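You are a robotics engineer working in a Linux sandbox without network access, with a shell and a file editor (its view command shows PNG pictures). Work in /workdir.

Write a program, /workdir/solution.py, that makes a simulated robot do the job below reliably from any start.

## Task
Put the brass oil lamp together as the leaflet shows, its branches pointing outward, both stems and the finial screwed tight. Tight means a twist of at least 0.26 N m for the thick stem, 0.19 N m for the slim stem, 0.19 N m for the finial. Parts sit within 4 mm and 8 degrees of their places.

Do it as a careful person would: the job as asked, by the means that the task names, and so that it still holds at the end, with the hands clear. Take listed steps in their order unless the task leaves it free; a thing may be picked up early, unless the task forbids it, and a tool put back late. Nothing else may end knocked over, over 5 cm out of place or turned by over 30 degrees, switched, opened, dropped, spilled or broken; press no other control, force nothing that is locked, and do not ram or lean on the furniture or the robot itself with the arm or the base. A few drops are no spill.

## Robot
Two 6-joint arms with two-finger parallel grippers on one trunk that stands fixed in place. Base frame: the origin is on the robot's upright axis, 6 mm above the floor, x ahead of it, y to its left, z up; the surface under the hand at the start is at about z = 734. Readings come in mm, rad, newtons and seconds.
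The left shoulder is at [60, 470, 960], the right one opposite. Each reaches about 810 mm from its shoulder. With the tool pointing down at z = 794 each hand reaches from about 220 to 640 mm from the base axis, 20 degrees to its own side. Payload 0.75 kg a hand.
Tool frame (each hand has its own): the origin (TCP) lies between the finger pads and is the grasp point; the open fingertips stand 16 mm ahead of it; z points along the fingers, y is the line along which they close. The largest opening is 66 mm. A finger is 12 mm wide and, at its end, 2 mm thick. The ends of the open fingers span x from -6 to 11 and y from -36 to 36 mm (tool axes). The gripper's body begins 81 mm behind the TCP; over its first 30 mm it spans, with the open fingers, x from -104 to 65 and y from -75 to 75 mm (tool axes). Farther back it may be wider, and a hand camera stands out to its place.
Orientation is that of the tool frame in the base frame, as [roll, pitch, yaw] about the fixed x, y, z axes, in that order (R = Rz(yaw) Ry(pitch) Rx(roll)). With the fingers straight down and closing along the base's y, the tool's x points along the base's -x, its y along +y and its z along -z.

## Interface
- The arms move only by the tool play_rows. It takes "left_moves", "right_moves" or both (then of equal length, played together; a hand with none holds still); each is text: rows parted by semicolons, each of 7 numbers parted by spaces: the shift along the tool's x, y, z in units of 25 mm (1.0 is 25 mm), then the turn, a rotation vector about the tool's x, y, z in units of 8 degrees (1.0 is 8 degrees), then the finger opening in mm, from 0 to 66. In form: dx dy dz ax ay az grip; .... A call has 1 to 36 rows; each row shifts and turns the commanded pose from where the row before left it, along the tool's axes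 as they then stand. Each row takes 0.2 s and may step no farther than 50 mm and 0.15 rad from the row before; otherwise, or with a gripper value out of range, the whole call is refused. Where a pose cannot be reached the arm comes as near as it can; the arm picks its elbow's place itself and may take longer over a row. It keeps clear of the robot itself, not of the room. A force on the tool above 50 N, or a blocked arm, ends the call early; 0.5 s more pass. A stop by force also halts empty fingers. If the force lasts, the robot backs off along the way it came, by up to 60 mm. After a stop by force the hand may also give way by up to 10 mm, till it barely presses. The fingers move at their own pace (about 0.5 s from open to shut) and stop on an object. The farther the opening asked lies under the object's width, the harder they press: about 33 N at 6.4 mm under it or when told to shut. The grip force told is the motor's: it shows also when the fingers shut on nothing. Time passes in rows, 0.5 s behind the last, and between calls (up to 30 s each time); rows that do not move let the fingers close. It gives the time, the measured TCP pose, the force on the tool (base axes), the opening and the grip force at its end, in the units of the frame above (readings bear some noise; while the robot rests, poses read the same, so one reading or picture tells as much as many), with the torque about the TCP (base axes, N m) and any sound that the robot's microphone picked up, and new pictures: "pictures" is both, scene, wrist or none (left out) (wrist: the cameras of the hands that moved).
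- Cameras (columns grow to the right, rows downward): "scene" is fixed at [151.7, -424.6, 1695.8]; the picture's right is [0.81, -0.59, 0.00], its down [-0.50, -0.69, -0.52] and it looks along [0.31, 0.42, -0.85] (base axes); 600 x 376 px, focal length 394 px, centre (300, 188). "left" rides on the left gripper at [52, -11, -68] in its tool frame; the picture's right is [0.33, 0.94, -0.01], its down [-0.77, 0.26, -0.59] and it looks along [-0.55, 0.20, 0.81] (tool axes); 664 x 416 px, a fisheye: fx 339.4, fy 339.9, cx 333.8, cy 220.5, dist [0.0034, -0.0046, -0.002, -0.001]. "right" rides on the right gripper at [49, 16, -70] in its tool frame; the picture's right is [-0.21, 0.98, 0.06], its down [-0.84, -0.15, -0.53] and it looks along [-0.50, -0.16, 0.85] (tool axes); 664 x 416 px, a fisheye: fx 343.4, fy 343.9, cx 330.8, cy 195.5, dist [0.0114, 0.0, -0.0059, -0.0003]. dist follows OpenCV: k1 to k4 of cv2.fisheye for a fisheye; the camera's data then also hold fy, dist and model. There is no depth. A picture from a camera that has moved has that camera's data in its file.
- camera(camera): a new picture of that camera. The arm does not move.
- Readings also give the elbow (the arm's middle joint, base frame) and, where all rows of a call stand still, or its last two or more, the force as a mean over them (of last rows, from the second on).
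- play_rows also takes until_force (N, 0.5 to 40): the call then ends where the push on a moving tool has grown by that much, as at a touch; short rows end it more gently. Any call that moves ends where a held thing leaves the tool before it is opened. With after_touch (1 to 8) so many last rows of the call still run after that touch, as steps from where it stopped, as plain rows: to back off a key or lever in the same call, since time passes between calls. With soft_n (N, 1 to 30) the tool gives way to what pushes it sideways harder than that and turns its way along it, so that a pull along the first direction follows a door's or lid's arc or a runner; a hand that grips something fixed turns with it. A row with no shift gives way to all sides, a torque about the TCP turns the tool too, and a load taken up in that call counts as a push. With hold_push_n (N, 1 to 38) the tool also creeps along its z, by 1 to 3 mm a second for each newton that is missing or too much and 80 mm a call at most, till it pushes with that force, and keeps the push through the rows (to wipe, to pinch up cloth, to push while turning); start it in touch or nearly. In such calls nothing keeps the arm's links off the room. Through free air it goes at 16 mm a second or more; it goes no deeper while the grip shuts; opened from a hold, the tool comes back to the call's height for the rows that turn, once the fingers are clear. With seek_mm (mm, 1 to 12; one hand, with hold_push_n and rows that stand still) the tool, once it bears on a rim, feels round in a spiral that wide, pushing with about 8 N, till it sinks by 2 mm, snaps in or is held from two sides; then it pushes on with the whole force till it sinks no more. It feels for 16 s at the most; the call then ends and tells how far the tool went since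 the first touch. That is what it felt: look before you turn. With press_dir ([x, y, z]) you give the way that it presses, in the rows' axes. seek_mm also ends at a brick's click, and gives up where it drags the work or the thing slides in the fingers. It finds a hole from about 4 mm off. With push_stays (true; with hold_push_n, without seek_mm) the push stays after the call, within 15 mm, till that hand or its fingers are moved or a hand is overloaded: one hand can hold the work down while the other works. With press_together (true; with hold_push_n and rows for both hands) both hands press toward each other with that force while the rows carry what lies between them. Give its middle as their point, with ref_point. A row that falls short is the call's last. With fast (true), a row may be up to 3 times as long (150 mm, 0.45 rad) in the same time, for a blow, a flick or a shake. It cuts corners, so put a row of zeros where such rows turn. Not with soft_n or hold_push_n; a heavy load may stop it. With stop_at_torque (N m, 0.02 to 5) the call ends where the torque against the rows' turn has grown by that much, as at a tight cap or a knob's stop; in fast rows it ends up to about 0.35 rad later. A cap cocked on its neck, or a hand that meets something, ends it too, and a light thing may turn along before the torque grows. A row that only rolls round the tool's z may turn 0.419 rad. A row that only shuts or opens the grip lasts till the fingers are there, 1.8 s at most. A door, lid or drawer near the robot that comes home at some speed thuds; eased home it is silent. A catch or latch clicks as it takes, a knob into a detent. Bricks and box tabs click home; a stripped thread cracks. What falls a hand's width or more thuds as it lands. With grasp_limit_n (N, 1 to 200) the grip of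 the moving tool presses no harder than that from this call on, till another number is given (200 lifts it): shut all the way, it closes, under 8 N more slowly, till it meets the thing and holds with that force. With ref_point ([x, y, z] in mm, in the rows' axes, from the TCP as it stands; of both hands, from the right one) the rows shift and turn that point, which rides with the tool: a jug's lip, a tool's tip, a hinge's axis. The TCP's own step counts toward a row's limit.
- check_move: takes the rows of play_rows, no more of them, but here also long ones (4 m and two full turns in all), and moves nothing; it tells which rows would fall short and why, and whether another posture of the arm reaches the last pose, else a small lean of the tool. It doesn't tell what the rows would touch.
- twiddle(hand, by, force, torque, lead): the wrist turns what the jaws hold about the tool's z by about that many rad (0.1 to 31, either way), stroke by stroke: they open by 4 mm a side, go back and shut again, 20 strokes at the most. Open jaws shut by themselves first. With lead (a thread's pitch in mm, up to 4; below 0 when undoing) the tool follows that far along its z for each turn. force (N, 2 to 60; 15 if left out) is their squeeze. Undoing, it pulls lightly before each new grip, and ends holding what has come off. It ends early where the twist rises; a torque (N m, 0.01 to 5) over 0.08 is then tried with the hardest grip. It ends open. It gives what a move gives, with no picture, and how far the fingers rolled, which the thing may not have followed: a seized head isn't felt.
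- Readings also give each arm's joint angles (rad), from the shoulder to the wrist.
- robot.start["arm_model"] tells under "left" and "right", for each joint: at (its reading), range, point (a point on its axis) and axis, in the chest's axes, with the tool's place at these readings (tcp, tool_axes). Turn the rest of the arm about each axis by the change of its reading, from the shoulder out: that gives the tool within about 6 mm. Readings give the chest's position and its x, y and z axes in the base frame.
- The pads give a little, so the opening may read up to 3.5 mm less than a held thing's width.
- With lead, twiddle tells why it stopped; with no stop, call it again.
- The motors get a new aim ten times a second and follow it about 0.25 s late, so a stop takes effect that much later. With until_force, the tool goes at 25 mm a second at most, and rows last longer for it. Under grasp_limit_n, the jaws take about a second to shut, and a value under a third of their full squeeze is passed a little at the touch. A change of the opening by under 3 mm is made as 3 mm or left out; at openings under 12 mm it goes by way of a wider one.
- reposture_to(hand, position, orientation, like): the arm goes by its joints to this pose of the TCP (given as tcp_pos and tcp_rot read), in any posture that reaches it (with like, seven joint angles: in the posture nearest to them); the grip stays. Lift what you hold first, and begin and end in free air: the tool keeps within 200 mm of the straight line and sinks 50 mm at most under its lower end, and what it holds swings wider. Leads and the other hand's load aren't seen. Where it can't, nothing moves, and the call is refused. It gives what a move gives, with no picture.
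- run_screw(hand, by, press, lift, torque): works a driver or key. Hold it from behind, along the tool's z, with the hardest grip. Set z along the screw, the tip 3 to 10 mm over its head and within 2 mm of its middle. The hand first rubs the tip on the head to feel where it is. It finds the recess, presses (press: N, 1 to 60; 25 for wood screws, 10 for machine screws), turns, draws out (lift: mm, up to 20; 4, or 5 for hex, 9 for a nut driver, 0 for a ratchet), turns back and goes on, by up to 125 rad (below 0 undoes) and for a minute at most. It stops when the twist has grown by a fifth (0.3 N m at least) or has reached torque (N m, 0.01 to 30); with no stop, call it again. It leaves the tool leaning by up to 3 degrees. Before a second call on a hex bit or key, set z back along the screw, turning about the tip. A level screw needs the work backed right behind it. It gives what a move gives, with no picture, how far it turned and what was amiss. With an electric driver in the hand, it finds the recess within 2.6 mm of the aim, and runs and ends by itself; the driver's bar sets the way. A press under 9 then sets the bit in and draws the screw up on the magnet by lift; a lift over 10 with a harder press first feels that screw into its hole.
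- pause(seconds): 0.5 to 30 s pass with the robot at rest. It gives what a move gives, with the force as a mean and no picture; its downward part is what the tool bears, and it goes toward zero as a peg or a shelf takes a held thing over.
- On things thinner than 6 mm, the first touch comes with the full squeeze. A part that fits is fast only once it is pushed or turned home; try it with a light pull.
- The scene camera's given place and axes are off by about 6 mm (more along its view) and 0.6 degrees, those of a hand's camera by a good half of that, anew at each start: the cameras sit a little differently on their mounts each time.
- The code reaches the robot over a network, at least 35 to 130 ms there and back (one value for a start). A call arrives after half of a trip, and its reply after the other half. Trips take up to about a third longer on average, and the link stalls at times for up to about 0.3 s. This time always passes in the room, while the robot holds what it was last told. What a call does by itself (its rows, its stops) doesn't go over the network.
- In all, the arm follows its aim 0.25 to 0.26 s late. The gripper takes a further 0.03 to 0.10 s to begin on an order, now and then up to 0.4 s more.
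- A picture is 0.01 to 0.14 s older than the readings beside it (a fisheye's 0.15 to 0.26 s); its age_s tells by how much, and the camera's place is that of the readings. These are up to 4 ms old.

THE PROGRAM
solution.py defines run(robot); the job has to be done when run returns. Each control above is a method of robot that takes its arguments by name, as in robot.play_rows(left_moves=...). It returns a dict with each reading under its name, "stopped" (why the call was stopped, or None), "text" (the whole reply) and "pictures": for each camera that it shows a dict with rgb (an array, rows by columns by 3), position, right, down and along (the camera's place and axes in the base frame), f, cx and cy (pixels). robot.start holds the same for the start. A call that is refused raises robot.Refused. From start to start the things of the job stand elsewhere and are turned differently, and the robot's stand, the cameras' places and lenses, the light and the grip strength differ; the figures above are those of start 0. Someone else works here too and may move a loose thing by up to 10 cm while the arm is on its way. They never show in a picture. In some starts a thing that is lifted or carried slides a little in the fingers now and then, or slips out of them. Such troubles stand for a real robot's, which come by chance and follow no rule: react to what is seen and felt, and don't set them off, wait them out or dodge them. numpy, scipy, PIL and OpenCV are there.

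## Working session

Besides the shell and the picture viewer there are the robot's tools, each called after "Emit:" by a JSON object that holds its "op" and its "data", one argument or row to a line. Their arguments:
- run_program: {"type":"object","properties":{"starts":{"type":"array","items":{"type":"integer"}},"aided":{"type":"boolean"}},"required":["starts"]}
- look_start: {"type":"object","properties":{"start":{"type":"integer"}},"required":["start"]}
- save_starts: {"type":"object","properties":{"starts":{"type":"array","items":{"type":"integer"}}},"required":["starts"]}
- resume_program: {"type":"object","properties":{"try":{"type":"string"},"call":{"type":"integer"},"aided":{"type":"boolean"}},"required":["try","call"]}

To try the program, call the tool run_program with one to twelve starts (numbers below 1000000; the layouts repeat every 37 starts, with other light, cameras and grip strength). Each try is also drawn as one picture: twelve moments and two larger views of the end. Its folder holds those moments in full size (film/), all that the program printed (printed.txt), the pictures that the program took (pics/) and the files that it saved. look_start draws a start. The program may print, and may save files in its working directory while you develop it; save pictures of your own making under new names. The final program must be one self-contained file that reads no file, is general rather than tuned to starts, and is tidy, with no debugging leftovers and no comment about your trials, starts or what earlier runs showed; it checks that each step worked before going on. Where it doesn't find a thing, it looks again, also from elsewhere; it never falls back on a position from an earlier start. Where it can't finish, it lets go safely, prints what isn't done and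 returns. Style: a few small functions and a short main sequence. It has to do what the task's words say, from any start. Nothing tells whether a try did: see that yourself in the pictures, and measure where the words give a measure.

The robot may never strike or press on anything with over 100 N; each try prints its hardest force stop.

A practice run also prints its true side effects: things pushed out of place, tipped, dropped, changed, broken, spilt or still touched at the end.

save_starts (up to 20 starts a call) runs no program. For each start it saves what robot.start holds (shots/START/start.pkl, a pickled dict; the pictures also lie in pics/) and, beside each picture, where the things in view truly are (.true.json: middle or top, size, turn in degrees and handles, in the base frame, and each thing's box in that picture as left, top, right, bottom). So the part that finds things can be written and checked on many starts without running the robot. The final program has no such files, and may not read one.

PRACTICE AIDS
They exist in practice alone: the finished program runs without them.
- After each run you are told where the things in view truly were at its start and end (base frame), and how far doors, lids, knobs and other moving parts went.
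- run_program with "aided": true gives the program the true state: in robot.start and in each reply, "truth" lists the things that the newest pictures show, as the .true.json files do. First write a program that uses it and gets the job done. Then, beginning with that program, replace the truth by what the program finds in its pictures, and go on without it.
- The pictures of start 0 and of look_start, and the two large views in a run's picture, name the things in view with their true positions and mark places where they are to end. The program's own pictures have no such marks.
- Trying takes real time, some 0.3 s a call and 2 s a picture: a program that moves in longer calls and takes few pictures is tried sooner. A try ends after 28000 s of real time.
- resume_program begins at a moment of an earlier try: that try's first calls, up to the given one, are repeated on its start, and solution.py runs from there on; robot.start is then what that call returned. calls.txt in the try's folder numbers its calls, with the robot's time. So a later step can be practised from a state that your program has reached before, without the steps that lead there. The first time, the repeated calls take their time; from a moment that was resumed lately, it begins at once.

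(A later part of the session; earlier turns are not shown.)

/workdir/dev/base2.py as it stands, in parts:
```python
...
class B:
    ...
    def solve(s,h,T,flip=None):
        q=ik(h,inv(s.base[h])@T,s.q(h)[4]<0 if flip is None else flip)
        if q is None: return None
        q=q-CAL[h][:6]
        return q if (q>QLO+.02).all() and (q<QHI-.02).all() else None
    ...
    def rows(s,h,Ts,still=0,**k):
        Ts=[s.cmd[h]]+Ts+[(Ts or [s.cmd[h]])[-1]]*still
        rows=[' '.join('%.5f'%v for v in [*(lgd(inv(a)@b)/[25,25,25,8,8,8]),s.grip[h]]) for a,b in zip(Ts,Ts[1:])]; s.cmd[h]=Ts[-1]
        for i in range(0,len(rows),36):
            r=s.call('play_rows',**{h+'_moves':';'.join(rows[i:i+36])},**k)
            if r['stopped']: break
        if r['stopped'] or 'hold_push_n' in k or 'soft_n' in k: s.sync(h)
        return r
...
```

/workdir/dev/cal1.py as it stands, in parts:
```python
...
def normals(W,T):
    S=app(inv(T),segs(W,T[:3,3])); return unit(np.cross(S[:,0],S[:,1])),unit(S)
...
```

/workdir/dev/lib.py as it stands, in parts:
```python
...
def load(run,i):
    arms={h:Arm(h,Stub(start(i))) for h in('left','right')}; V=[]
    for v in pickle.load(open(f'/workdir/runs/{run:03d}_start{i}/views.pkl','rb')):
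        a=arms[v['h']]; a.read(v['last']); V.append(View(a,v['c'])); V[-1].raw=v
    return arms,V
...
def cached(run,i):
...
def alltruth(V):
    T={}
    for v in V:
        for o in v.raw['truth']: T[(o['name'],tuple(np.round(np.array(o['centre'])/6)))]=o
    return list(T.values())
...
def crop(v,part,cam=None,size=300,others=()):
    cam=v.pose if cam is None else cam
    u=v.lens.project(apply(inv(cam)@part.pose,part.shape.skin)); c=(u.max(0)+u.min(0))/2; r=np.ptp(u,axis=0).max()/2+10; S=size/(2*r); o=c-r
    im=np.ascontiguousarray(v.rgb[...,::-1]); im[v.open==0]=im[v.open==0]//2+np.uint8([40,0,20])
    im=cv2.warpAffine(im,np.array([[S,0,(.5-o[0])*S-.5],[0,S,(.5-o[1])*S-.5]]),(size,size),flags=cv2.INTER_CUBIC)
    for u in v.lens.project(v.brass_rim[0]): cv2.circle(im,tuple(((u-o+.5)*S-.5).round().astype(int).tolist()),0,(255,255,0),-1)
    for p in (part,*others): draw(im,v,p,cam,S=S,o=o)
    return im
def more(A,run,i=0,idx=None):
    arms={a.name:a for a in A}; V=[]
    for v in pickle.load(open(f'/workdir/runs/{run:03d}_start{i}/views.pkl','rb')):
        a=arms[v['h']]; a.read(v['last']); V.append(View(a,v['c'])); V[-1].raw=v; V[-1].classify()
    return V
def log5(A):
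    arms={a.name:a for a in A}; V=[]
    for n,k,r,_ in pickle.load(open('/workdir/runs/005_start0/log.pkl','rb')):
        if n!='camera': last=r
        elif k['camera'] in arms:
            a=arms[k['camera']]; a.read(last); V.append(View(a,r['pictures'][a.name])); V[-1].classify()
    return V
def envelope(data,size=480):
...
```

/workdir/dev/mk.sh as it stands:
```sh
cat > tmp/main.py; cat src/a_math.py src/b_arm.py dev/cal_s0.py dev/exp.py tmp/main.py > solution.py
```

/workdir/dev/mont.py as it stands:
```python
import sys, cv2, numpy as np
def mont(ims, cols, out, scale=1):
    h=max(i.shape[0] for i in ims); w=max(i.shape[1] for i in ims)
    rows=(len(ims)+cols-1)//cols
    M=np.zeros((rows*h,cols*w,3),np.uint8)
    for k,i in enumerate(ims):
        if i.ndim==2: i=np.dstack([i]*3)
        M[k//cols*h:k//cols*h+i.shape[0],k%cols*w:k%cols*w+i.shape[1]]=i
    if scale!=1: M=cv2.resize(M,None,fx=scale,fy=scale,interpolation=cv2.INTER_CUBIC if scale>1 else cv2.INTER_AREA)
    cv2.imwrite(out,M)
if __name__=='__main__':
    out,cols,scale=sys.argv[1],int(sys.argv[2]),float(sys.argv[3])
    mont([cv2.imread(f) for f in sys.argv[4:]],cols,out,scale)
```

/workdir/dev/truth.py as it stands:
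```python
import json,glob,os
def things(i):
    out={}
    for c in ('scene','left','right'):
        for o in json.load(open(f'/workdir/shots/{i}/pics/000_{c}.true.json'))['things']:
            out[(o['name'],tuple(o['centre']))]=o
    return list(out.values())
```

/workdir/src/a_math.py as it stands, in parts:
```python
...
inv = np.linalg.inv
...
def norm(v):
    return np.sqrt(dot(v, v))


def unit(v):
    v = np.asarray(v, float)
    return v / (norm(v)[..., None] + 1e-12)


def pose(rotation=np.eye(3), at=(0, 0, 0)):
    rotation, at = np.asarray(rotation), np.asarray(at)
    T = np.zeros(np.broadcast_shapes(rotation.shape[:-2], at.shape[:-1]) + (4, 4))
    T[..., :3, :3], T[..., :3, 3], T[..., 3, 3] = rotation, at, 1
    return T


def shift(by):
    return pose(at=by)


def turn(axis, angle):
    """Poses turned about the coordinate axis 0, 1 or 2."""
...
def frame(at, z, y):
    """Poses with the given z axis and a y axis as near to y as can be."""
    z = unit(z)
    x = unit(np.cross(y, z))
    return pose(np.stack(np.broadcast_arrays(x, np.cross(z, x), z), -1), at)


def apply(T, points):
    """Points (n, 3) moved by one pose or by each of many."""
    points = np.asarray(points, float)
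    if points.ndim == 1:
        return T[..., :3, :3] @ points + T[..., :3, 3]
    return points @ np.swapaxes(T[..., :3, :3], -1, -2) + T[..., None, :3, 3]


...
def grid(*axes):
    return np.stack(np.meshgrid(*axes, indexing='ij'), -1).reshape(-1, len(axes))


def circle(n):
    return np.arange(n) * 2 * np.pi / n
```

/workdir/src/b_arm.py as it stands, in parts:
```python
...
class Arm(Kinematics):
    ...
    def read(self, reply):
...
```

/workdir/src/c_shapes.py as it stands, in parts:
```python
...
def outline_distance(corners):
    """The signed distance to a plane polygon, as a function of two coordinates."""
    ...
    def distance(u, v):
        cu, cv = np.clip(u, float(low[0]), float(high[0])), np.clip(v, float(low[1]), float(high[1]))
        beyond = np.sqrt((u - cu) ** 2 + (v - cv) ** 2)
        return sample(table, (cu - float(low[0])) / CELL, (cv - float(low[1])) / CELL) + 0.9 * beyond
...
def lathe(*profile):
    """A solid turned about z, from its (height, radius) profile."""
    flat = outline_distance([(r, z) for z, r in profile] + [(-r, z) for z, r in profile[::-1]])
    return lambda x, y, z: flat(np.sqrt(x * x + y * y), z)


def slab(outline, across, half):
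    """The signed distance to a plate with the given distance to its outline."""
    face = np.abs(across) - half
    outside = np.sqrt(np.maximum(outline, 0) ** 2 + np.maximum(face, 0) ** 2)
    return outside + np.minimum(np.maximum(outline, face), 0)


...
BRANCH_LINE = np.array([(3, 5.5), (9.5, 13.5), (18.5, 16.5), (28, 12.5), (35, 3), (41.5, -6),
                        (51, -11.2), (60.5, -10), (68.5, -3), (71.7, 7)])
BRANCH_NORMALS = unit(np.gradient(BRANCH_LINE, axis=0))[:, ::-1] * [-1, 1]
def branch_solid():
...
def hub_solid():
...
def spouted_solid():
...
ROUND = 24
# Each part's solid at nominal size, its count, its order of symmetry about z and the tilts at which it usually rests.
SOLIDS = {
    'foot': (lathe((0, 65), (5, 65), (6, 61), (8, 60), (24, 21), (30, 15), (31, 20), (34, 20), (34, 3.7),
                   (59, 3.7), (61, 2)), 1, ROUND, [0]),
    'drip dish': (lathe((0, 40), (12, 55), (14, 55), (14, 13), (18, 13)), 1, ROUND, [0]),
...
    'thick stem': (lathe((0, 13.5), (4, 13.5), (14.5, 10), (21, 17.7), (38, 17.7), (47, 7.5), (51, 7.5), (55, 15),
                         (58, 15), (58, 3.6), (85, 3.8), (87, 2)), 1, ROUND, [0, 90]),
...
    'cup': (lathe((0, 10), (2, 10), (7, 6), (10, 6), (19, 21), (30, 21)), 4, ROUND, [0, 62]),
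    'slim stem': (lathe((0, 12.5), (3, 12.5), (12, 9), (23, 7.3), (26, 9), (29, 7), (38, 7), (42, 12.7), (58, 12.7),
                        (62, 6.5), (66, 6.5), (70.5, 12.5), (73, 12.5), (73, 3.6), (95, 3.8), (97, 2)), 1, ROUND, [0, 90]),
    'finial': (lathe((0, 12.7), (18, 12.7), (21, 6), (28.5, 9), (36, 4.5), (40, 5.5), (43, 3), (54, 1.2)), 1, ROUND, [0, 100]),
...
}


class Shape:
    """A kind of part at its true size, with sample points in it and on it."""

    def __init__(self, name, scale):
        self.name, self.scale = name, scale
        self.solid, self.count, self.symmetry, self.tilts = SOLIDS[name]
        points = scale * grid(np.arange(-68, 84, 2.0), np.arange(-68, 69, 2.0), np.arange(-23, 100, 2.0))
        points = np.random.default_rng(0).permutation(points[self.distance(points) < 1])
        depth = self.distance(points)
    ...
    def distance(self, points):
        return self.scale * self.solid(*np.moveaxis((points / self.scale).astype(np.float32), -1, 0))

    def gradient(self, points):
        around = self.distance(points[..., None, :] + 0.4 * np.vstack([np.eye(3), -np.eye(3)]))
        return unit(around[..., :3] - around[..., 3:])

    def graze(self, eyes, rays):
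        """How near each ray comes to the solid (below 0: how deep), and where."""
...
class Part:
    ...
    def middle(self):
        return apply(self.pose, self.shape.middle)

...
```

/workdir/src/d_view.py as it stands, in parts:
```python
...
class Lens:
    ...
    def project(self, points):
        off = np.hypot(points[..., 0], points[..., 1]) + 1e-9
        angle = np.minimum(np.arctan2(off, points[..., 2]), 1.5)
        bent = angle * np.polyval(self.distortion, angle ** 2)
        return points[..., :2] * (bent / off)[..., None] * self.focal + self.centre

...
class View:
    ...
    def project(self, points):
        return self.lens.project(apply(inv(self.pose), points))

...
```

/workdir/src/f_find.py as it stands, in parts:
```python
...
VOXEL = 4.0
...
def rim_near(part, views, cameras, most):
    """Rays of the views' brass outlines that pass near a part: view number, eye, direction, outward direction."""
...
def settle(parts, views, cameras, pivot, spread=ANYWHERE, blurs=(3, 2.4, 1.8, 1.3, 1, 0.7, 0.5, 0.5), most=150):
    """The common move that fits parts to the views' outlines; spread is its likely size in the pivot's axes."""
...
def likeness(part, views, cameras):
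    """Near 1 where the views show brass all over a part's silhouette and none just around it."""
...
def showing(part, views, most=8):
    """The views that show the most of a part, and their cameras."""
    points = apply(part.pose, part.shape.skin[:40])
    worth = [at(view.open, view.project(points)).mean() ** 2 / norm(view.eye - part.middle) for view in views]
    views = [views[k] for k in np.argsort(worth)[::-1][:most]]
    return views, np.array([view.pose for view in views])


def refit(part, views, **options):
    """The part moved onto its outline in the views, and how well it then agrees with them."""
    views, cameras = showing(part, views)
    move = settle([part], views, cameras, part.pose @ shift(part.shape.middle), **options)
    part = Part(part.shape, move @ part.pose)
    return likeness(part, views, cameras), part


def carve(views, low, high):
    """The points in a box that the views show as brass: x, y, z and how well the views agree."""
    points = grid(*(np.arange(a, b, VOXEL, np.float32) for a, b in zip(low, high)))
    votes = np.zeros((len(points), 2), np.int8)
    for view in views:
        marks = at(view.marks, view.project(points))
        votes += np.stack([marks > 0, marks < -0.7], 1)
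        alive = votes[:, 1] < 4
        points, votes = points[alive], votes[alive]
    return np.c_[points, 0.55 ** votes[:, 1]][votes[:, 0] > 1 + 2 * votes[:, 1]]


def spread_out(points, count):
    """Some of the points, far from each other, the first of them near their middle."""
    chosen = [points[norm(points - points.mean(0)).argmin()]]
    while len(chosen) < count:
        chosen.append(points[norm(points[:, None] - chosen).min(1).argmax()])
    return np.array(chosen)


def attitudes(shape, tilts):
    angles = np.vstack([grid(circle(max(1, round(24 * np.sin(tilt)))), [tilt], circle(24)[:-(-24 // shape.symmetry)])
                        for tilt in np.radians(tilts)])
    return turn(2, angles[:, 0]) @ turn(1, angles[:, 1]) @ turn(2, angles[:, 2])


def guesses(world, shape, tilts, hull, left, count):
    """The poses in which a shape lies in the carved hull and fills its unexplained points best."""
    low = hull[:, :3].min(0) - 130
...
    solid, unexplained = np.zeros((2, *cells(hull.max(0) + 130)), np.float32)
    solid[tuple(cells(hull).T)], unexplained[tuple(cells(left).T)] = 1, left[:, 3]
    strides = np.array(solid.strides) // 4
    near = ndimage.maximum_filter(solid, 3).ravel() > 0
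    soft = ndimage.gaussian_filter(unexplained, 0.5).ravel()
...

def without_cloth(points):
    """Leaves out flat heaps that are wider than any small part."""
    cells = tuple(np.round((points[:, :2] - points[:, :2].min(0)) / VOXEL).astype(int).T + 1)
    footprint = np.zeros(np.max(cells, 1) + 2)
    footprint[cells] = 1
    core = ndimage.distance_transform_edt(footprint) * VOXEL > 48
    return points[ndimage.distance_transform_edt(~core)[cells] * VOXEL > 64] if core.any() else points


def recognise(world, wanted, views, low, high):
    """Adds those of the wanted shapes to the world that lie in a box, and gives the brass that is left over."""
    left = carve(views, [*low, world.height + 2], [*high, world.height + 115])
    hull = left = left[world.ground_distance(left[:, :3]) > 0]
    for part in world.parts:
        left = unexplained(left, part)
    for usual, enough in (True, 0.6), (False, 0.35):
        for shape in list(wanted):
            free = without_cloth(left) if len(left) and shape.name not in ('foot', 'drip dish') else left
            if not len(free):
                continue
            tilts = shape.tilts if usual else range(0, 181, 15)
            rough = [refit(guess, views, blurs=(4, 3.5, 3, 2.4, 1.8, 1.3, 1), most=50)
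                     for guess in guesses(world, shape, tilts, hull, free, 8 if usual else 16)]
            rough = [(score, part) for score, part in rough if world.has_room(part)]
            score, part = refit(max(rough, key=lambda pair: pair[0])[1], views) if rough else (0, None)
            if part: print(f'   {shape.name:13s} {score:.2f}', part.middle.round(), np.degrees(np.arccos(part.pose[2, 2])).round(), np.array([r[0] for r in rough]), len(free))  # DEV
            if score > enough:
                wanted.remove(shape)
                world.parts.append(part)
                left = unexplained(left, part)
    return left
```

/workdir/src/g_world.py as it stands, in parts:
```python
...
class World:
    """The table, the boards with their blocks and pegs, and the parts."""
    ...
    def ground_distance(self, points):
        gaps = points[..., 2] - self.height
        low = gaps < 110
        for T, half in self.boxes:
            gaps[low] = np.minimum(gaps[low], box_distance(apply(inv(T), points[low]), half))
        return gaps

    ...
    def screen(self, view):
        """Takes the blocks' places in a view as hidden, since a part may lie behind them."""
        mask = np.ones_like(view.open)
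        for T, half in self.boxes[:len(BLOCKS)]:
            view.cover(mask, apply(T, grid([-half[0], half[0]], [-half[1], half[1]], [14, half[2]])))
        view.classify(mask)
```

```bash
cd /workdir && python3 - <<'E'
s=open('src/f_find.py').read()
a=s.index('def carve'); b=s.index('def spread_out')
s=s[:a]+'''def carve(views, low, high):
    """The points in a box that the views show as brass: x, y, z and how well the views agree."""
    points = grid(*(np.arange(a, b, VOXEL, np.float32) for a, b in zip(low, high)))
    votes = np.zeros((len(points), 2), np.int8)
    for view in views:
        near = np.flatnonzero((votes[:, 1] < 4) & (norm(points - view.eye) < 480))
        marks = at(view.marks, view.project(points[near]))
        votes[near] += np.stack([marks > 0, marks < -0.9], 1)
    return np.c_[points, 0.7 ** votes[:, 1]][(votes[:, 0] > 1 + 2 * votes[:, 1]) & (votes[:, 1] < 4)]


'''+s[b:]
a=s.index('def attitudes'); b=s.index('def without_cloth')
s=s[:a]+'''@functools.cache
def probes(shape, usual):
    """A shape's attitudes, and for each its lowest point, 40 points in it and 24 around it as seen from above."""
    angles = np.vstack([grid(circle(max(1, round(24 * np.sin(tilt)))), [tilt], circle(24)[:-(-24 // shape.symmetry)])
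                        for tilt in np.radians(shape.tilts if usual else range(0, 181, 15))])
    inner, outer = spread_out(shape.body[:400], 40), shape.skin[:100] + 7 * shape.normals[:100]
    turns = turn(2, angles[:, 0]) @ turn(1, angles[:, 1]) @ turn(2, angles[:, 2]) @ shift(-inner[0])
    points = []
    for T in turns:
        ring = outer[np.argsort(-shape.graze(outer, np.tile(T[2, :3], (100, 1)))[0])[:24]]
        points.append(apply(T, np.vstack([inner, ring, shape.skin[(shape.skin @ T[2, :3]).argmin()]])))
    return turns, np.array(points)[:, -1], np.array(points)[:, :-1]


def guesses(world, shape, usual, hull, left, count):
    """The poses in which a shape best fills the carved hull around its unexplained points."""
    low = hull[:, :3].min(0) - 130
    cells = lambda points: np.round((points[..., :3] - low) / VOXEL).astype(int)
    solid, fresh = np.zeros((2, *cells(hull.max(0) + 130)), np.float32)
    solid[tuple(cells(hull).T)], fresh[tuple(cells(left).T)] = hull[:, 3], left[:, 3]
    near = ndimage.maximum_filter(solid, 3).ravel() > 0
    soft = ndimage.gaussian_filter(solid + fresh, 0.5).ravel() / 2
    shadow = np.repeat(fresh.max(2), fresh.shape[2])
    turns, lowest, points = probes(shape, usual)
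    strides = np.array(solid.strides) // solid.itemsize
    offsets, found = np.round(points / VOXEL).astype(int) @ strides, []
    for anchors in np.array_split(left[:, :3], len(left) * len(turns) // 200000 + 1):
        index = cells(anchors) @ strides
        a, t = np.nonzero(sum(near[index[:, None] + offsets[:, k]].view(np.int8) for k in range(1, 8)) > 4)
        scores = soft[index[a, None] + offsets[t, :40]].mean(1) - 0.9 * shadow[index[a, None] + offsets[t, 40:]].mean(1)
        best = np.argsort(-scores)[:2000]
        afloat = np.abs(world.ground_distance(anchors[a[best]] + lowest[t[best]]))
        found.append((scores[best] - 0.015 * afloat, shift(anchors[a[best]]) @ turns[t[best]]))
    scores, poses = (np.concatenate(column) for column in zip(*found))
    poses = poses[np.argsort(-scores - 0.1 * (poses[:, 2, 2] > 0.99))[:20000]]
    ends = shape.middle + 50 * np.array([Z, -Z, X * (shape.symmetry < ROUND)])
    for _ in range(count):
        if len(poses):
            yield Part(shape, poses[0])
            poses = poses[norm(apply(poses, ends) - apply(poses[0], ends)).max(1) > 20]


def unexplained(points, part):
    """Leaves out the points in, under and over a part."""
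    local = apply(inv(part.pose), points[:, :3])
    gaps = norm((points[:, :3] - part.middle)[:, :2]) - part.shape.radius
    near = gaps < 5
    gaps[near] = part.shape.graze(local[near], np.tile(part.pose[2, :3], (near.sum(), 1)))[0]
    return points[gaps >= 5]


'''+s[b:]
s=s.replace("            tilts = shape.tilts if usual else range(0, 181, 15)\n","").replace("guesses(world, shape, tilts, hull","guesses(world, shape, usual, hull")
open('src/f_find.py','w').write(s)
s=open('src/a_math.py').read()
open('src/a_math.py','w').write('import functools\n\n'+s)
E
cat > dev/det.sh <<'E'
export OMP_NUM_THREADS=1 OPENBLAS_NUM_THREADS=1
python3 dev/det.py 0 5 1 > tmp/o1 & python3 dev/det.py 4 9 12 > tmp/o2; wait; cat tmp/o1 tmp/o2 | grep -v '^   '
E
cat > dev/det.py <<'E'
import sys; sys.path.insert(0,'dev')
from lib import *
cv2.setNumThreads(1)
for i in map(int,sys.argv[1:]):
    run=20 if i in (0,1,4,5,9,12) else 21
    A,V,bench=cached(run,i); t=time.time()
    W=World(bench,V); S=W.shapes
    for v in V: W.screen(v)
    left=recognise(W,[s for s in S.values() for _ in range(s.count)],V,[200,-720],[800,720]); found=W.parts
    print(i,len(found),'%.0fs'%(time.time()-t),' '.join('%s%.2f'%(p.name[:3],likeness(p,*showing(p,V))) for p in found))
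    good=[]
    for o in alltruth(V):
        n=[n for n in S if n.split()[0] in o['name'] and 'board' not in o['name']]
        if not n: continue
        m=[p for p in found if p.name==n[0] and norm(p.middle-o['centre'])<13 and abs(np.degrees(np.arccos(p.pose[2,2]))-o['tilt'])<11]; good+=m
        if not m: print('  MISSED',o['name'],o['centre'],o['tilt'])
    for p in found:
        if p not in good: print('  WRONG',p.name,p.middle.round(),np.degrees(np.arccos(p.pose[2,2])).round())
    pickle.dump([(p.name,p.pose) for p in good],open(f'tmp/parts_{i}.pkl','wb'))
E
sh dev/det.sh
```

```text
0 15 18s foo0.91 dri0.74 hub0.71 cup0.88 cup0.82 cup0.69 sli0.78 spo0.58 thi0.52 cup0.76 fin0.81 bra0.91 bra0.78 bra0.73 bra0.68
  MISSED spouted oil dish [569.0, 333.0, 757.0] 0
  WRONG spouted dish [572. 333. 772.] 170.0
5 11 104s foo0.91 dri0.71 cup0.60 fin0.65 thi0.50 hub0.56 cup0.51 cup0.39 bra0.72 bra0.37 bra0.46
  MISSED spouted oil dish [421.0, -269.0, 760.0] 0
  MISSED oil cup [566.0, 355.0, 767.0] 0
  MISSED oil cup [475.0, 312.0, 767.0] 0
  MISSED lamp branch [412.0, 444.0, 755.0] 90
  MISSED slim stem [522.0, -351.0, 764.0] 90
  WRONG cup [477. 299. 772.] 56.0
1 15 20s foo0.92 dri0.84 hub0.89 spo0.53 thi0.80 cup0.77 cup0.78 cup0.83 cup0.52 sli0.49 fin0.45 bra0.73 bra0.63 bra0.55 bra0.51
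4 13 18s foo0.85 dri0.82 hub0.77 cup0.84 cup0.76 cup0.69 sli0.77 spo0.71 thi0.80 cup0.40 fin0.86 bra0.81 bra0.81
  MISSED spouted oil dish [610.0, -319.0, 759.0] 0
  MISSED lamp branch [436.0, 297.0, 754.0] 90
  MISSED lamp branch [480.0, 240.0, 756.0] 90
  MISSED oil cup [699.0, 368.0, 765.0] 0
  WRONG spouted dish [ 607. -325.  771.] 175.0
  WRONG cup [700. 364. 776.] 118.0
9 8 26s foo0.92 dri0.87 thi0.73 hub0.75 fin0.88 spo0.50 cup0.44 bra0.46
  MISSED spouted oil dish [630.0, 77.0, 767.0] 0
  MISSED lamp branch [467.0, -408.0, 764.0] 90
  MISSED oil cup [385.0, -556.0, 773.0] 0
  MISSED lamp branch [492.0, -495.0, 786.0] 0
  MISSED oil cup [538.0, -481.0, 773.0] 0
  MISSED oil cup [385.0, -458.0, 773.0] 0
  MISSED lamp branch [655.0, -500.0, 764.0] 90
  MISSED oil cup [619.0, -405.0, 773.0] 0
  MISSED slim stem [414.0, 294.0, 771.0] 90
  WRONG spouted dish [ 650. -644.  786.] 109.0
  WRONG cup [ 390. -454.  786.] 140.0
12 15 17s foo0.81 dri0.78 thi0.80 hub0.83 cup0.81 cup0.84 cup0.81 cup0.67 sli0.80 spo0.43 fin0.75 bra0.89 bra0.79 bra0.75 bra0.71
```

```bash
cd /workdir && cat > dev/tune.py <<'E'
import sys; sys.path.insert(0,'dev')
from lib import *
def dataset(starts=(0,1,4,5,9,12),extra=True):
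    D=[]
    for i in starts:
        A,V,bench=cached(20,i); W=World(bench,V)
        if i==0 and extra: V+=log5(A)+more(A,19)[:13]
        for v in V: W.screen(v)
        W.parts=[Part(W.shapes[n],T) for n,T in pickle.load(open(f'tmp/parts_{i}.pkl','rb'))]; W.i=i; D.append((W,V))
    return D
def resid(part,v,lim=2.5):
    _,e,r,o=rim_near(part,[v],[v.pose],400); L=inv(part.pose); e=apply(L,e); r=r@L[:3,:3].T; o=o@L[:3,:3].T; d=np.zeros(3)
    for it in range(2):
        g,w=part.shape.graze(e+d,r); ok=(np.abs(g)<lim)&(dot(part.shape.gradient(w),o)>0.7)
        if it==0: d=-np.linalg.solve(o[ok].T@o[ok]+np.eye(3)*10,o[ok].T@(g[ok]-(np.median(g[ok]) if ok.any() else 0)))
    return g[ok],(e+d)[ok],r[ok],w[ok]
E
cat > tmp/b.py <<'E'
import sys; sys.path.insert(0,'dev')
from tune import *
D=dataset(extra=False)
def rim(self,mode,lo,hi):
    mask=self.brass; rims=[c[:,0] for c in cv2.findContours(mask,cv2.RETR_LIST,cv2.CHAIN_APPROX_NONE)[0] if len(c)>24]
    pixels=np.vstack(rims+[np.zeros((0,2))]); down,right=np.gradient(cv2.GaussianBlur(mask.astype(np.float32),(0,0),2))
    normals=-unit(np.stack([at(right,pixels),at(down,pixels)],1)); steps=np.arange(lo,hi+.1,.5); P=pixels[:,None]+steps[:,None]*normals[:,None]
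    lin=(self.rgb/np.float32(255))**2.2
    if mode=='mask': off=np.full(len(P),.5)
    elif mode=='alpha':
        p=at(lin,P); d=p[:,0]-p[:,-1]; al=np.clip(dot(p-p[:,-1:],d[:,None])/(dot(d,d)[:,None]+1e-9),0,1); off=lo-.25+al.sum(1)*.5
    else:
        r,g,b=cv2.split(lin); k=(1-self.lens.dull)**2.2
        if mode=='lin': p=at(g*k-b+(g>.7)*.2,P); drop=p[:,:-2]-p[:,2:]
        if mode=='grad': p=at(lin,P); drop=norm(p[:,:-2]-p[:,2:])
        if mode=='ggrad': p=at(lin**.6,P); drop=norm(p[:,:-2]-p[:,2:])
        if mode=='cur': r,g,b=cv2.split(self.rgb.astype(np.float32)); p=at(np.where(g>200,100,g-b-self.lens.dull*g).astype(np.float32),P); drop=p[:,:-2]-p[:,2:]
        drop=np.maximum(drop-.5*drop.max(1,keepdims=True),0); off=drop@steps[1:-1]/(drop.sum(1)+1e-9)
    pixels=pixels+off[:,None]*normals
    sure=(at(self.open,pixels-2*normals)>0)&(at((self.marks<0).astype(np.uint8),pixels+3*normals)>0)
    rays=self.lens.rays(pixels[sure]); self.brass_rim=rays,unit(self.lens.rays((pixels+normals)[sure])-rays)
for m in (('mask',-1,1),('cur',-3,3.5),('lin',-3,3),('lin',-2.5,2),('grad',-3,2.5),('grad',-2,2),('ggrad',-2.5,2.5),('alpha',-2.5,2.5),('alpha',-2,2)):
    R={}
    for W,V in D:
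        for v in V: rim(v,*m)
        for p in W.parts:
            p=refit(p,V,blurs=(1,.7,.7))[1]
            for v in showing(p,V,6)[0]: R.setdefault(p.name,[]).extend(resid(p,v)[0]*340/norm(v.eye-p.middle))
    print('%-22s'%str(m),' '.join('%s %.2f/%.2f'%(n[:3],np.median(r),np.std(r)) for n,r in R.items()))
E
python3 tmp/b.py
```

```text
('mask', -1, 1)        foo -0.27/0.62 dri 0.14/0.67 hub -0.36/0.77 bra 0.20/0.89 cup 0.38/1.01 thi -0.52/0.97 sli -0.30/0.93 fin -0.21/0.94 spo 0.27/0.98
('cur', -3, 3.5)       foo -0.30/0.54 dri 0.07/0.48 hub -0.30/0.59 bra -0.22/0.72 cup 0.19/0.98 thi -0.66/0.81 sli -0.57/0.78 fin -0.28/0.76 spo 0.20/1.05
('lin', -3, 3)         foo -0.18/0.57 dri -0.08/0.51 hub -0.17/0.66 bra -0.43/0.78 cup 0.25/0.95 thi -0.64/0.97 sli -0.60/0.97 fin -0.15/0.85 spo 0.36/0.96
('lin', -2.5, 2)       foo -0.24/0.57 dri -0.12/0.47 hub -0.41/0.65 bra -0.48/0.71 cup 0.13/0.95 thi -0.79/0.91 sli -0.73/0.93 fin -0.38/0.82 spo 0.24/1.00
('grad', -3, 2.5)      foo -0.32/0.58 dri -0.20/0.47 hub -0.47/0.71 bra -0.52/0.73 cup -0.11/0.89 thi -0.84/1.01 sli -0.85/0.99 fin -0.59/0.89 spo 0.21/0.97
('grad', -2, 2)        foo -0.32/0.55 dri -0.15/0.45 hub -0.47/0.67 bra -0.50/0.67 cup -0.03/0.97 thi -0.82/0.91 sli -0.87/0.90 fin -0.57/0.83 spo 0.18/1.00
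('ggrad', -2.5, 2.5)   foo -0.27/0.49 dri -0.12/0.47 hub -0.38/0.68 bra -0.41/0.69 cup -0.01/0.98 thi -0.79/0.88 sli -0.81/0.94 fin -0.47/0.83 spo 0.18/0.99
('alpha', -2.5, 2.5)   foo -0.31/0.54 dri -0.09/0.50 hub -0.33/0.72 bra -0.46/0.68 cup -0.00/1.07 thi -0.83/0.92 sli -0.86/0.90 fin -0.53/0.82 spo 0.16/1.02
('alpha', -2, 2)       foo -0.35/0.58 dri -0.08/0.48 hub -0.43/0.69 bra -0.42/0.69 cup -0.01/1.03 thi -0.82/0.91 sli -0.77/0.87 fin -0.53/0.81 spo 0.18/1.02
```

```bash
cd /workdir && cat >> dev/tune.py <<'E'
def tune(D,name,make,x0,sig=1.5,rounds=4,most=12,fixed=()):
    x0=np.array(x0,float); x=x0.copy(); sig=np.full(len(x),sig); sig[list(fixed)]=.02
    def setx(x):
        f=make(x)
        for W,V in D: W.shapes[name].solid=f
    for rnd in range(rounds):
        setx(x); rows=[]; data=[]
        for W,V in D:
            for p in W.parts:
                if p.name!=name: continue
                vs,cs=showing(p,V,most*(2 if len(V)>40 else 1))
                if p.pose[2,2]>.98 and name not in('branch',):
                    z=W.height+12*W.scale*(p.pose[2,3]>W.height+6); p.pose=frame([*p.pose[:2,3],z],Z,p.pose[:3,1]); sp=np.array([8,8,.2,.002,.002,1])
                else: sp=ANYWHERE
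                p.pose=settle([p],vs,cs,p.pose,sp,blurs=(1.3,1,.7,.5))@p.pose; data.append((p,vs,cs))
                rs=[resid(p,v,2.5 if rnd<2 else 1.5) for v in vs]; g,e,r,w=(np.concatenate(c) for c in zip(*rs)); rows.append((p,g,w,norm(e-w)/340*.6+.1,sp))
        J=[]
        for d in np.eye(len(x))*.3: setx(x+d); J.append([(p.shape.distance(w)-g)/.3 for p,g,w,s,sp in rows])
        setx(x); H=np.diag(sig**-2.); b=(x-x0)/sig**2
        for k,(p,g,w,s,sp) in enumerate(rows):
            n=p.shape.gradient(w); Jk=np.c_[n,np.cross(w,n),np.array([j[k] for j in J]).T]; wt=1/(s*s+g*g*.5)/10; Hk=(Jk.T*wt)@Jk; bk=(Jk.T*wt)@g
            G=Hk[6:,:6]@inv(Hk[:6,:6]+np.diag(sp**-2.)); H+=Hk[6:,6:]-G@Hk[:6,6:]; b+=bk[6:]-G@bk[:6]
        x=x-.8*np.linalg.solve(H,b); g=np.concatenate([r[1] for r in rows]); print(name,len(rows),len(g),'%.2f %.2f'%(g.mean(),g.std()),x.round(1).tolist() if rnd==rounds-1 else '')
    print('   sd',np.sqrt(np.diag(inv(H))).round(1).tolist()); setx(x); return data
def lat(x): return lathe(*np.reshape(x,(-1,2)))
E
cat > tmp/b.py <<'E'
import sys; sys.path.insert(0,'dev')
from tune import *
D=dataset()
ims=[]
for n,prof in (('foot',[(0,65),(5,65),(6,61),(8,60),(24,21),(30,15),(31,20),(34,20),(34,3.7),(59,3.7),(61,2)]),('drip dish',[(0,40),(12,55),(14,55),(14,13),(18,13)]),
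  ('cup',[(0,10),(2,10),(8,6),(10,6),(19,20),(26,20),(28,21),(30,21)]),
  ('thick stem',[(0,13.5),(4,13.5),(14.5,10),(21,17.7),(38,17.7),(47,7.5),(51,7.5),(55,15),(58,15),(58,3.6),(85,3.8),(87,2)]),
  ('slim stem',[(0,12.5),(3,12.5),(12,9),(23,7.3),(26,9),(29,7),(38,7),(42,12.7),(58,12.7),(62,6.5),(66,6.5),(70.5,12.5),(73,12.5),(73,3.6),(95,3.8),(97,2)]),
  ('finial',[(0,12.7),(18,12.7),(21,6),(28.5,9),(36,4.5),(40,5.5),(43,3),(54,1.2)])):
    ims.append(envelope(tune(D,n,lat,np.ravel(prof),fixed=[0]),800))
h=max(i.shape[0] for i in ims)
cv2.imwrite('tmp/m.png',np.hstack([np.pad(i,((h-i.shape[0],0),(0,0),(0,0))) for i in ims[2:]]))
E
python3 tmp/b.py
```

```text
foot 6 10630 -0.66 0.48 
foot 6 10179 -0.25 0.45 
foot 6 9243 -0.08 0.37 
foot 6 7769 -0.04 0.32 [0.0, 64.4, 5.5, 64.8, -1.0, 63.4, 7.9, 59.0, 24.2, 21.1, 30.4, 15.0, 31.5, 20.1, 33.2, 20.6, 33.6, 3.4, 58.3, 3.6, 60.5, 1.6]
   sd [0.0, 0.1, 0.5, 0.1, 0.4, 0.2, 0.4, 0.6, 0.8, 1.4, 1.4, 1.5, 1.3, 1.2, 0.5, 0.7, 1.5, 0.6, 1.0, 0.3, 0.7, 1.0]
drip dish 6 7971 0.07 0.61 
drip dish 6 7928 -0.12 0.55 
drip dish 6 7574 -0.11 0.43 
drip dish 6 7462 -0.12 0.43 [0.0, 37.8, 12.5, 54.8, 15.2, 55.6, 12.0, 13.2, 18.0, 13.0]
   sd [0.0, 0.5, 0.2, 0.1, 0.2, 0.1, 1.5, 1.5, 1.5, 1.5]
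cup 17 17086 0.34 0.99 
cup 17 17122 0.07 0.82 
cup 17 15748 -0.03 0.57 
cup 17 15429 -0.09 0.53 [0.0, 10.5, 0.3, 9.8, 8.6, 8.2, 10.1, 6.4, 20.6, 21.2, 28.3, 15.9, 28.8, 21.4, 30.1, 23.1]
   sd [0.0, 0.1, 1.4, 0.5, 1.4, 0.5, 0.9, 1.2, 0.1, 0.1, 0.8, 0.7, 0.3, 0.2, 0.1, 0.1]
thick stem 6 6121 -0.66 0.79 
thick stem 6 6349 -0.28 0.71 
thick stem 6 6021 -0.12 0.55 
thick stem 6 6051 -0.10 0.54 [0.0, 13.0, 4.3, 12.9, 12.7, 9.5, 20.2, 16.9, 36.1, 16.9, 44.9, 6.7, 49.6, 8.1, 53.4, 14.0, 55.9, 14.2, 55.5, 3.8, 84.4, 3.3, 87.4, 2.4]
   sd [0.0, 0.2, 0.8, 0.2, 0.4, 0.3, 0.3, 0.1, 0.3, 0.1, 0.5, 0.4, 0.7, 0.6, 0.4, 0.3, 0.3, 0.3, 1.4, 0.2, 1.0, 0.1, 0.4, 0.4]
slim stem 4 4853 -0.48 0.77 
slim stem 4 4977 -0.25 0.68 
slim stem 4 4723 -0.11 0.54 
slim stem 4 4730 -0.09 0.54 [0.0, 12.5, 3.6, 11.8, 12.1, 7.4, 23.0, 6.7, 25.6, 8.5, 28.3, 6.6, 36.9, 7.0, 41.5, 12.1, 56.3, 11.9, 61.2, 5.9, 64.9, 7.6, 71.1, 13.2, 70.6, 12.2, 71.2, 4.1, 94.8, 3.2, 97.1, 2.2]
   sd [0.0, 0.2, 0.9, 0.4, 0.8, 0.3, 0.8, 0.2, 0.5, 0.3, 0.9, 0.3, 0.5, 0.3, 0.3, 0.2, 0.4, 0.2, 0.6, 0.5, 1.0, 0.8, 0.4, 0.4, 0.3, 1.0, 1.4, 0.2, 0.9, 0.2, 0.4, 0.5]
finial 6 4893 -0.33 0.81 
finial 6 5037 -0.19 0.71 
finial 6 4782 -0.08 0.55 
finial 6 4806 -0.07 0.54 [0.0, 12.3, 16.1, 11.9, 19.2, 5.9, 27.8, 9.2, 35.2, 5.1, 39.3, 5.6, 43.2, 3.0, 53.5, 1.6]
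   sd [0.0, 0.1, 0.4, 0.1, 0.5, 0.3, 0.3, 0.1, 0.6, 0.3, 0.5, 0.2, 0.8, 0.3, 0.6, 0.3]
```

View /workdir/tmp/m.png

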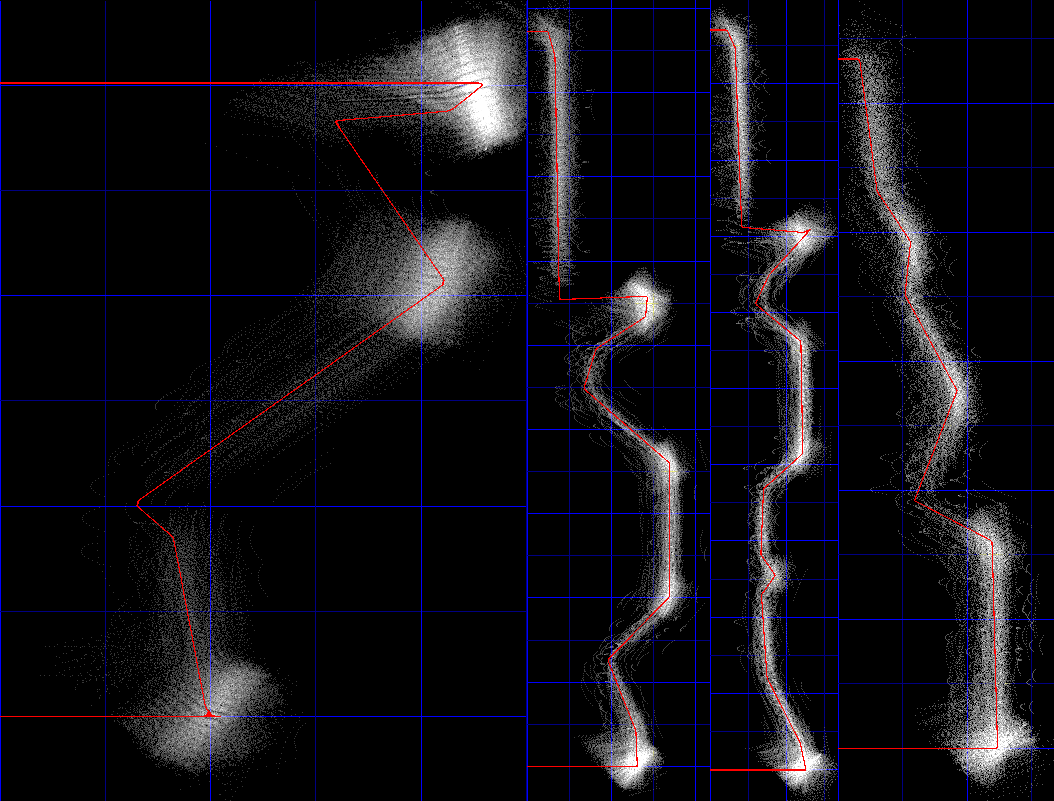

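```bash
cd /workdir && python3 - <<'E'
s=open('src/c_shapes.py').read()
a=s.index("SOLIDS = {"); b=s.index("class Shape")
s=s[:a]+'''SOLIDS = {
    'foot': (lathe((0, 64.7), (5, 64.7), (5.5, 60), (8, 59.3), (24, 21), (30, 15), (31, 20), (34, 20), (34, 3.6),
                   (59, 3.6), (61, 2)), 1, ROUND, [0]),
    'drip dish': (lathe((0, 38), (12.5, 55), (15, 55.4), (15, 52), (3, 38), (3, 13), (18, 13)), 1, ROUND, [0]),
    'spouted dish': (spouted_solid(), 1, 5, [0]),
    'thick stem': (lathe((0, 13.2), (4.5, 13.2), (14, 9.8), (21, 17.3), (37, 17.3), (46, 7.2), (50.5, 7.7), (54.5, 14.5),
                         (57.5, 14.5), (57.5, 3.6), (85, 3.6), (87.5, 2.2)), 1, ROUND, [0, 90]),
    'hub': (hub_solid(), 1, 4, [0]),
    'cup': (lathe((0, 10.3), (8, 7.5), (11, 7.5), (20.3, 21), (27.5, 21), (28.5, 22.8), (30, 22.8)), 4, ROUND, [0, 62]),
    'slim stem': (lathe((0, 12.4), (3.5, 12.2), (12.5, 8), (23.5, 7), (26, 8.8), (29, 6.8), (37.5, 7), (42, 12.4),
                        (57.3, 12.4), (62, 6.2), (66, 7), (71, 12.5), (72.5, 12.5), (72.5, 3.6), (95, 3.6), (97.3, 2.2)),
                  1, ROUND, [0, 90]),
    'finial': (lathe((0, 12.4), (17, 12.4), (20, 6), (28.3, 9.2), (35.7, 4.8), (39.7, 5.6), (43.3, 3), (54, 1.5)),
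               1, ROUND, [0, 100]),
    'branch': (branch_solid(), 4, 1, [0, 90]),
}


'''+s[b:]
open('src/c_shapes.py','w').write(s)
E
cat > tmp/b.py <<'E'
import sys; sys.path.insert(0,'dev')
from tune import *
D=dataset()
def spo(x):
    r0,z1,r1,z2,r2,a,w,dz=x; bowl=lathe((0,r0),(z1,r1),(z2,r2),(z2,13),(18,13))
    def solid(x,y,z):
        bump=np.exp((np.cos(5*np.arctan2(y,x))-1)*float(w)); st=1+float(a)/37*bump
        return bowl(x/st,y/st,z/(1+float(dz)/15*bump))
    return solid
x0=[22,13,36,15,36,8,4,0]
for W,V in D:
    sh=W.shapes['spouted dish']; sh.solid=spo(x0); W.parts=[p for p in W.parts if p.shape is not sh]
    o=[o for o in alltruth(V[:28]) if 'spouted' in o['name']][0]; f=[o for o in alltruth(V[:28]) if 'stem board' in o['name']][0]
    c=[]
    for yaw in circle(6)/5:
        p=Part(sh,shift([*(np.array(o['centre'])-f['centre']+W.stem_board[:3,3])[:2],W.height+12*W.scale])@turn(2,yaw)); c.append(refit(p,V,spread=np.array([8,8,.1,.001,.001,1])))
    l,p=max(c,key=lambda x:x[0]); print(W.i,l,o['tilt']); W.parts.append(p)
def hub(x):
    r,a,b,h,c=x; middle=lathe((0,r),(h,r))
    def solid(x,y,z):
        al,ac=np.maximum(np.abs(x),np.abs(y)),np.minimum(np.abs(x),np.abs(y))
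        return np.minimum(middle(x,y,z),slab(slab(al-a,ac,b),z-(h+c)/2,(h-c)/2))
    return solid
def bra(x):
    hw,th,t,tl,bl,bh,pr,c0,c1,cr,p1,r1=x[:12]; line=BRANCH_LINE+x[12:,None]*BRANCH_NORMALS
    arm=outline_distance(np.vstack([line+hw*BRANCH_NORMALS,(line-hw*BRANCH_NORMALS)[::-1]]))
    tenon=outline_distance([(t,1),(t,2-tl),(t-1.3,-tl),(1.3-t,-tl),(-t,2-tl),(-t,1)]); pin=lathe((c0,cr),(c1,cr),(c1,r1),(p1-1.5,r1),(p1,1.5))
    return lambda x,y,z:np.minimum.reduce([slab(arm(x,z),y,th),slab(tenon(x,z),y,t),pin(x-pr,y,z),slab(slab(np.abs(x)-bl,y,bl),z-bh/2,bh/2)])
cr=[]
for n,f,x in (('spouted dish',spo,x0),('hub',hub,[13,28.2,7.6,23,0]),('branch',bra,[4.25,3.5,4,22,6.5,9,72,7,10.5,7.7,19,2.7]+[0]*10)):
    data=tune(D,n,f,x); p,vs,cs=data[0]; cr+=[crop(v,p) for v in vs[:5]]
mont(cr,5,'tmp/m.png')
E
python3 tmp/b.py
```

```text
0 0.2556169580012758 0
1 0.3998950538188799 0
4 0.5173189682424193 0
5 0.44065703336885015 0
9 0.21419996065546437 0
12 0.06314367677563773 0
spouted dish 6 4724 0.43 1.10 
spouted dish 6 6044 0.47 1.04 
spouted dish 6 5851 0.24 0.69 
spouted dish 6 7314 0.31 0.67 [22.5, 12.1, 38.2, 16.8, 39.5, 5.2, 3.7, 0.5]
   sd [0.5, 0.3, 0.2, 0.2, 0.1, 0.1, 0.2, 0.2]
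hub 6 6294 -0.37 0.66 
hub 6 6286 -0.33 0.65 
hub 6 5918 -0.23 0.54 
hub 6 5900 -0.23 0.53 [12.9, 28.1, 7.7, 23.6, 1.3]
   sd [0.3, 0.1, 0.1, 0.2, 0.1]
branch 18 19223 -0.25 0.76 
branch 18 19497 -0.28 0.73 
branch 18 18042 -0.19 0.57 
branch 18 18147 -0.19 0.57 [4.6, 3.5, 3.7, 20.6, 5.3, 10.3, 72.0, 8.8, 12.1, 7.6, 20.8, 3.0, 0.7, 0.9, 1.4, 1.1, 1.2, 1.8, 2.3, 2.0, 1.1, 0.0]
   sd [0.0, 0.1, 0.1, 0.2, 0.1, 0.3, 0.1, 0.2, 0.4, 0.1, 0.3, 0.1, 0.3, 0.2, 0.2, 0.1, 0.1, 0.1, 0.2, 0.2, 0.2, 0.2]
```

```bash
cd /workdir && sed -i 's/^x0=\[22.*/x0=[23,13,39,16,40,6,5,0]/; s/data=tune(D,n,f,x);/data=tune(D,n,f,x,rounds=6,fixed=[3] if n=="branch" else []);/' tmp/b.py && echo "
for W,V in D: pickle.dump([(p.name,p.pose) for p in W.parts],open(f'tmp/parts_{W.i}.pkl','wb'))" >> tmp/b.py && python3 tmp/b.py
```

```text
0 0.35150088899219945 0
1 0.4558503813727107 0
4 0.5104235726097293 0
5 0.4426494431885753 0
9 0.37102841331701203 0
12 0.04786130205672415 0
spouted dish 6 6696 0.03 1.08 
spouted dish 6 7032 -0.13 1.02 
spouted dish 6 5603 -0.26 0.67 
spouted dish 6 5359 -0.31 0.71 
spouted dish 6 5084 -0.37 0.74 
spouted dish 6 4512 -0.42 0.76 [21.4, 15.9, 36.8, 19.4, 42.9, 6.3, 7.8, 0.7]
   sd [0.5, 0.8, 0.9, 0.2, 0.2, 0.7, 0.8, 0.5]
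hub 6 6294 -0.37 0.66 
hub 6 6286 -0.33 0.65 
hub 6 5918 -0.23 0.54 
hub 6 5900 -0.23 0.53 
hub 6 5939 -0.23 0.54 
hub 6 5933 -0.23 0.54 [12.9, 28.1, 7.7, 23.7, 1.6]
   sd [0.3, 0.1, 0.1, 0.2, 0.1]
branch 18 19223 -0.25 0.76 
branch 18 19490 -0.28 0.73 
branch 18 18058 -0.19 0.57 
branch 18 18074 -0.19 0.57 
branch 18 18121 -0.19 0.57 
branch 18 18112 -0.20 0.57 [4.6, 3.5, 3.6, 22.0, 5.2, 10.1, 71.7, 9.6, 12.9, 7.6, 21.6, 3.0, 0.6, 1.0, 1.4, 1.1, 1.4, 2.2, 2.9, 2.7, 1.7, 0.2]
   sd [0.0, 0.1, 0.0, 0.0, 0.1, 0.3, 0.1, 0.2, 0.4, 0.1, 0.2, 0.1, 0.2, 0.2, 0.2, 0.1, 0.1, 0.1, 0.2, 0.2, 0.2, 0.2]
```

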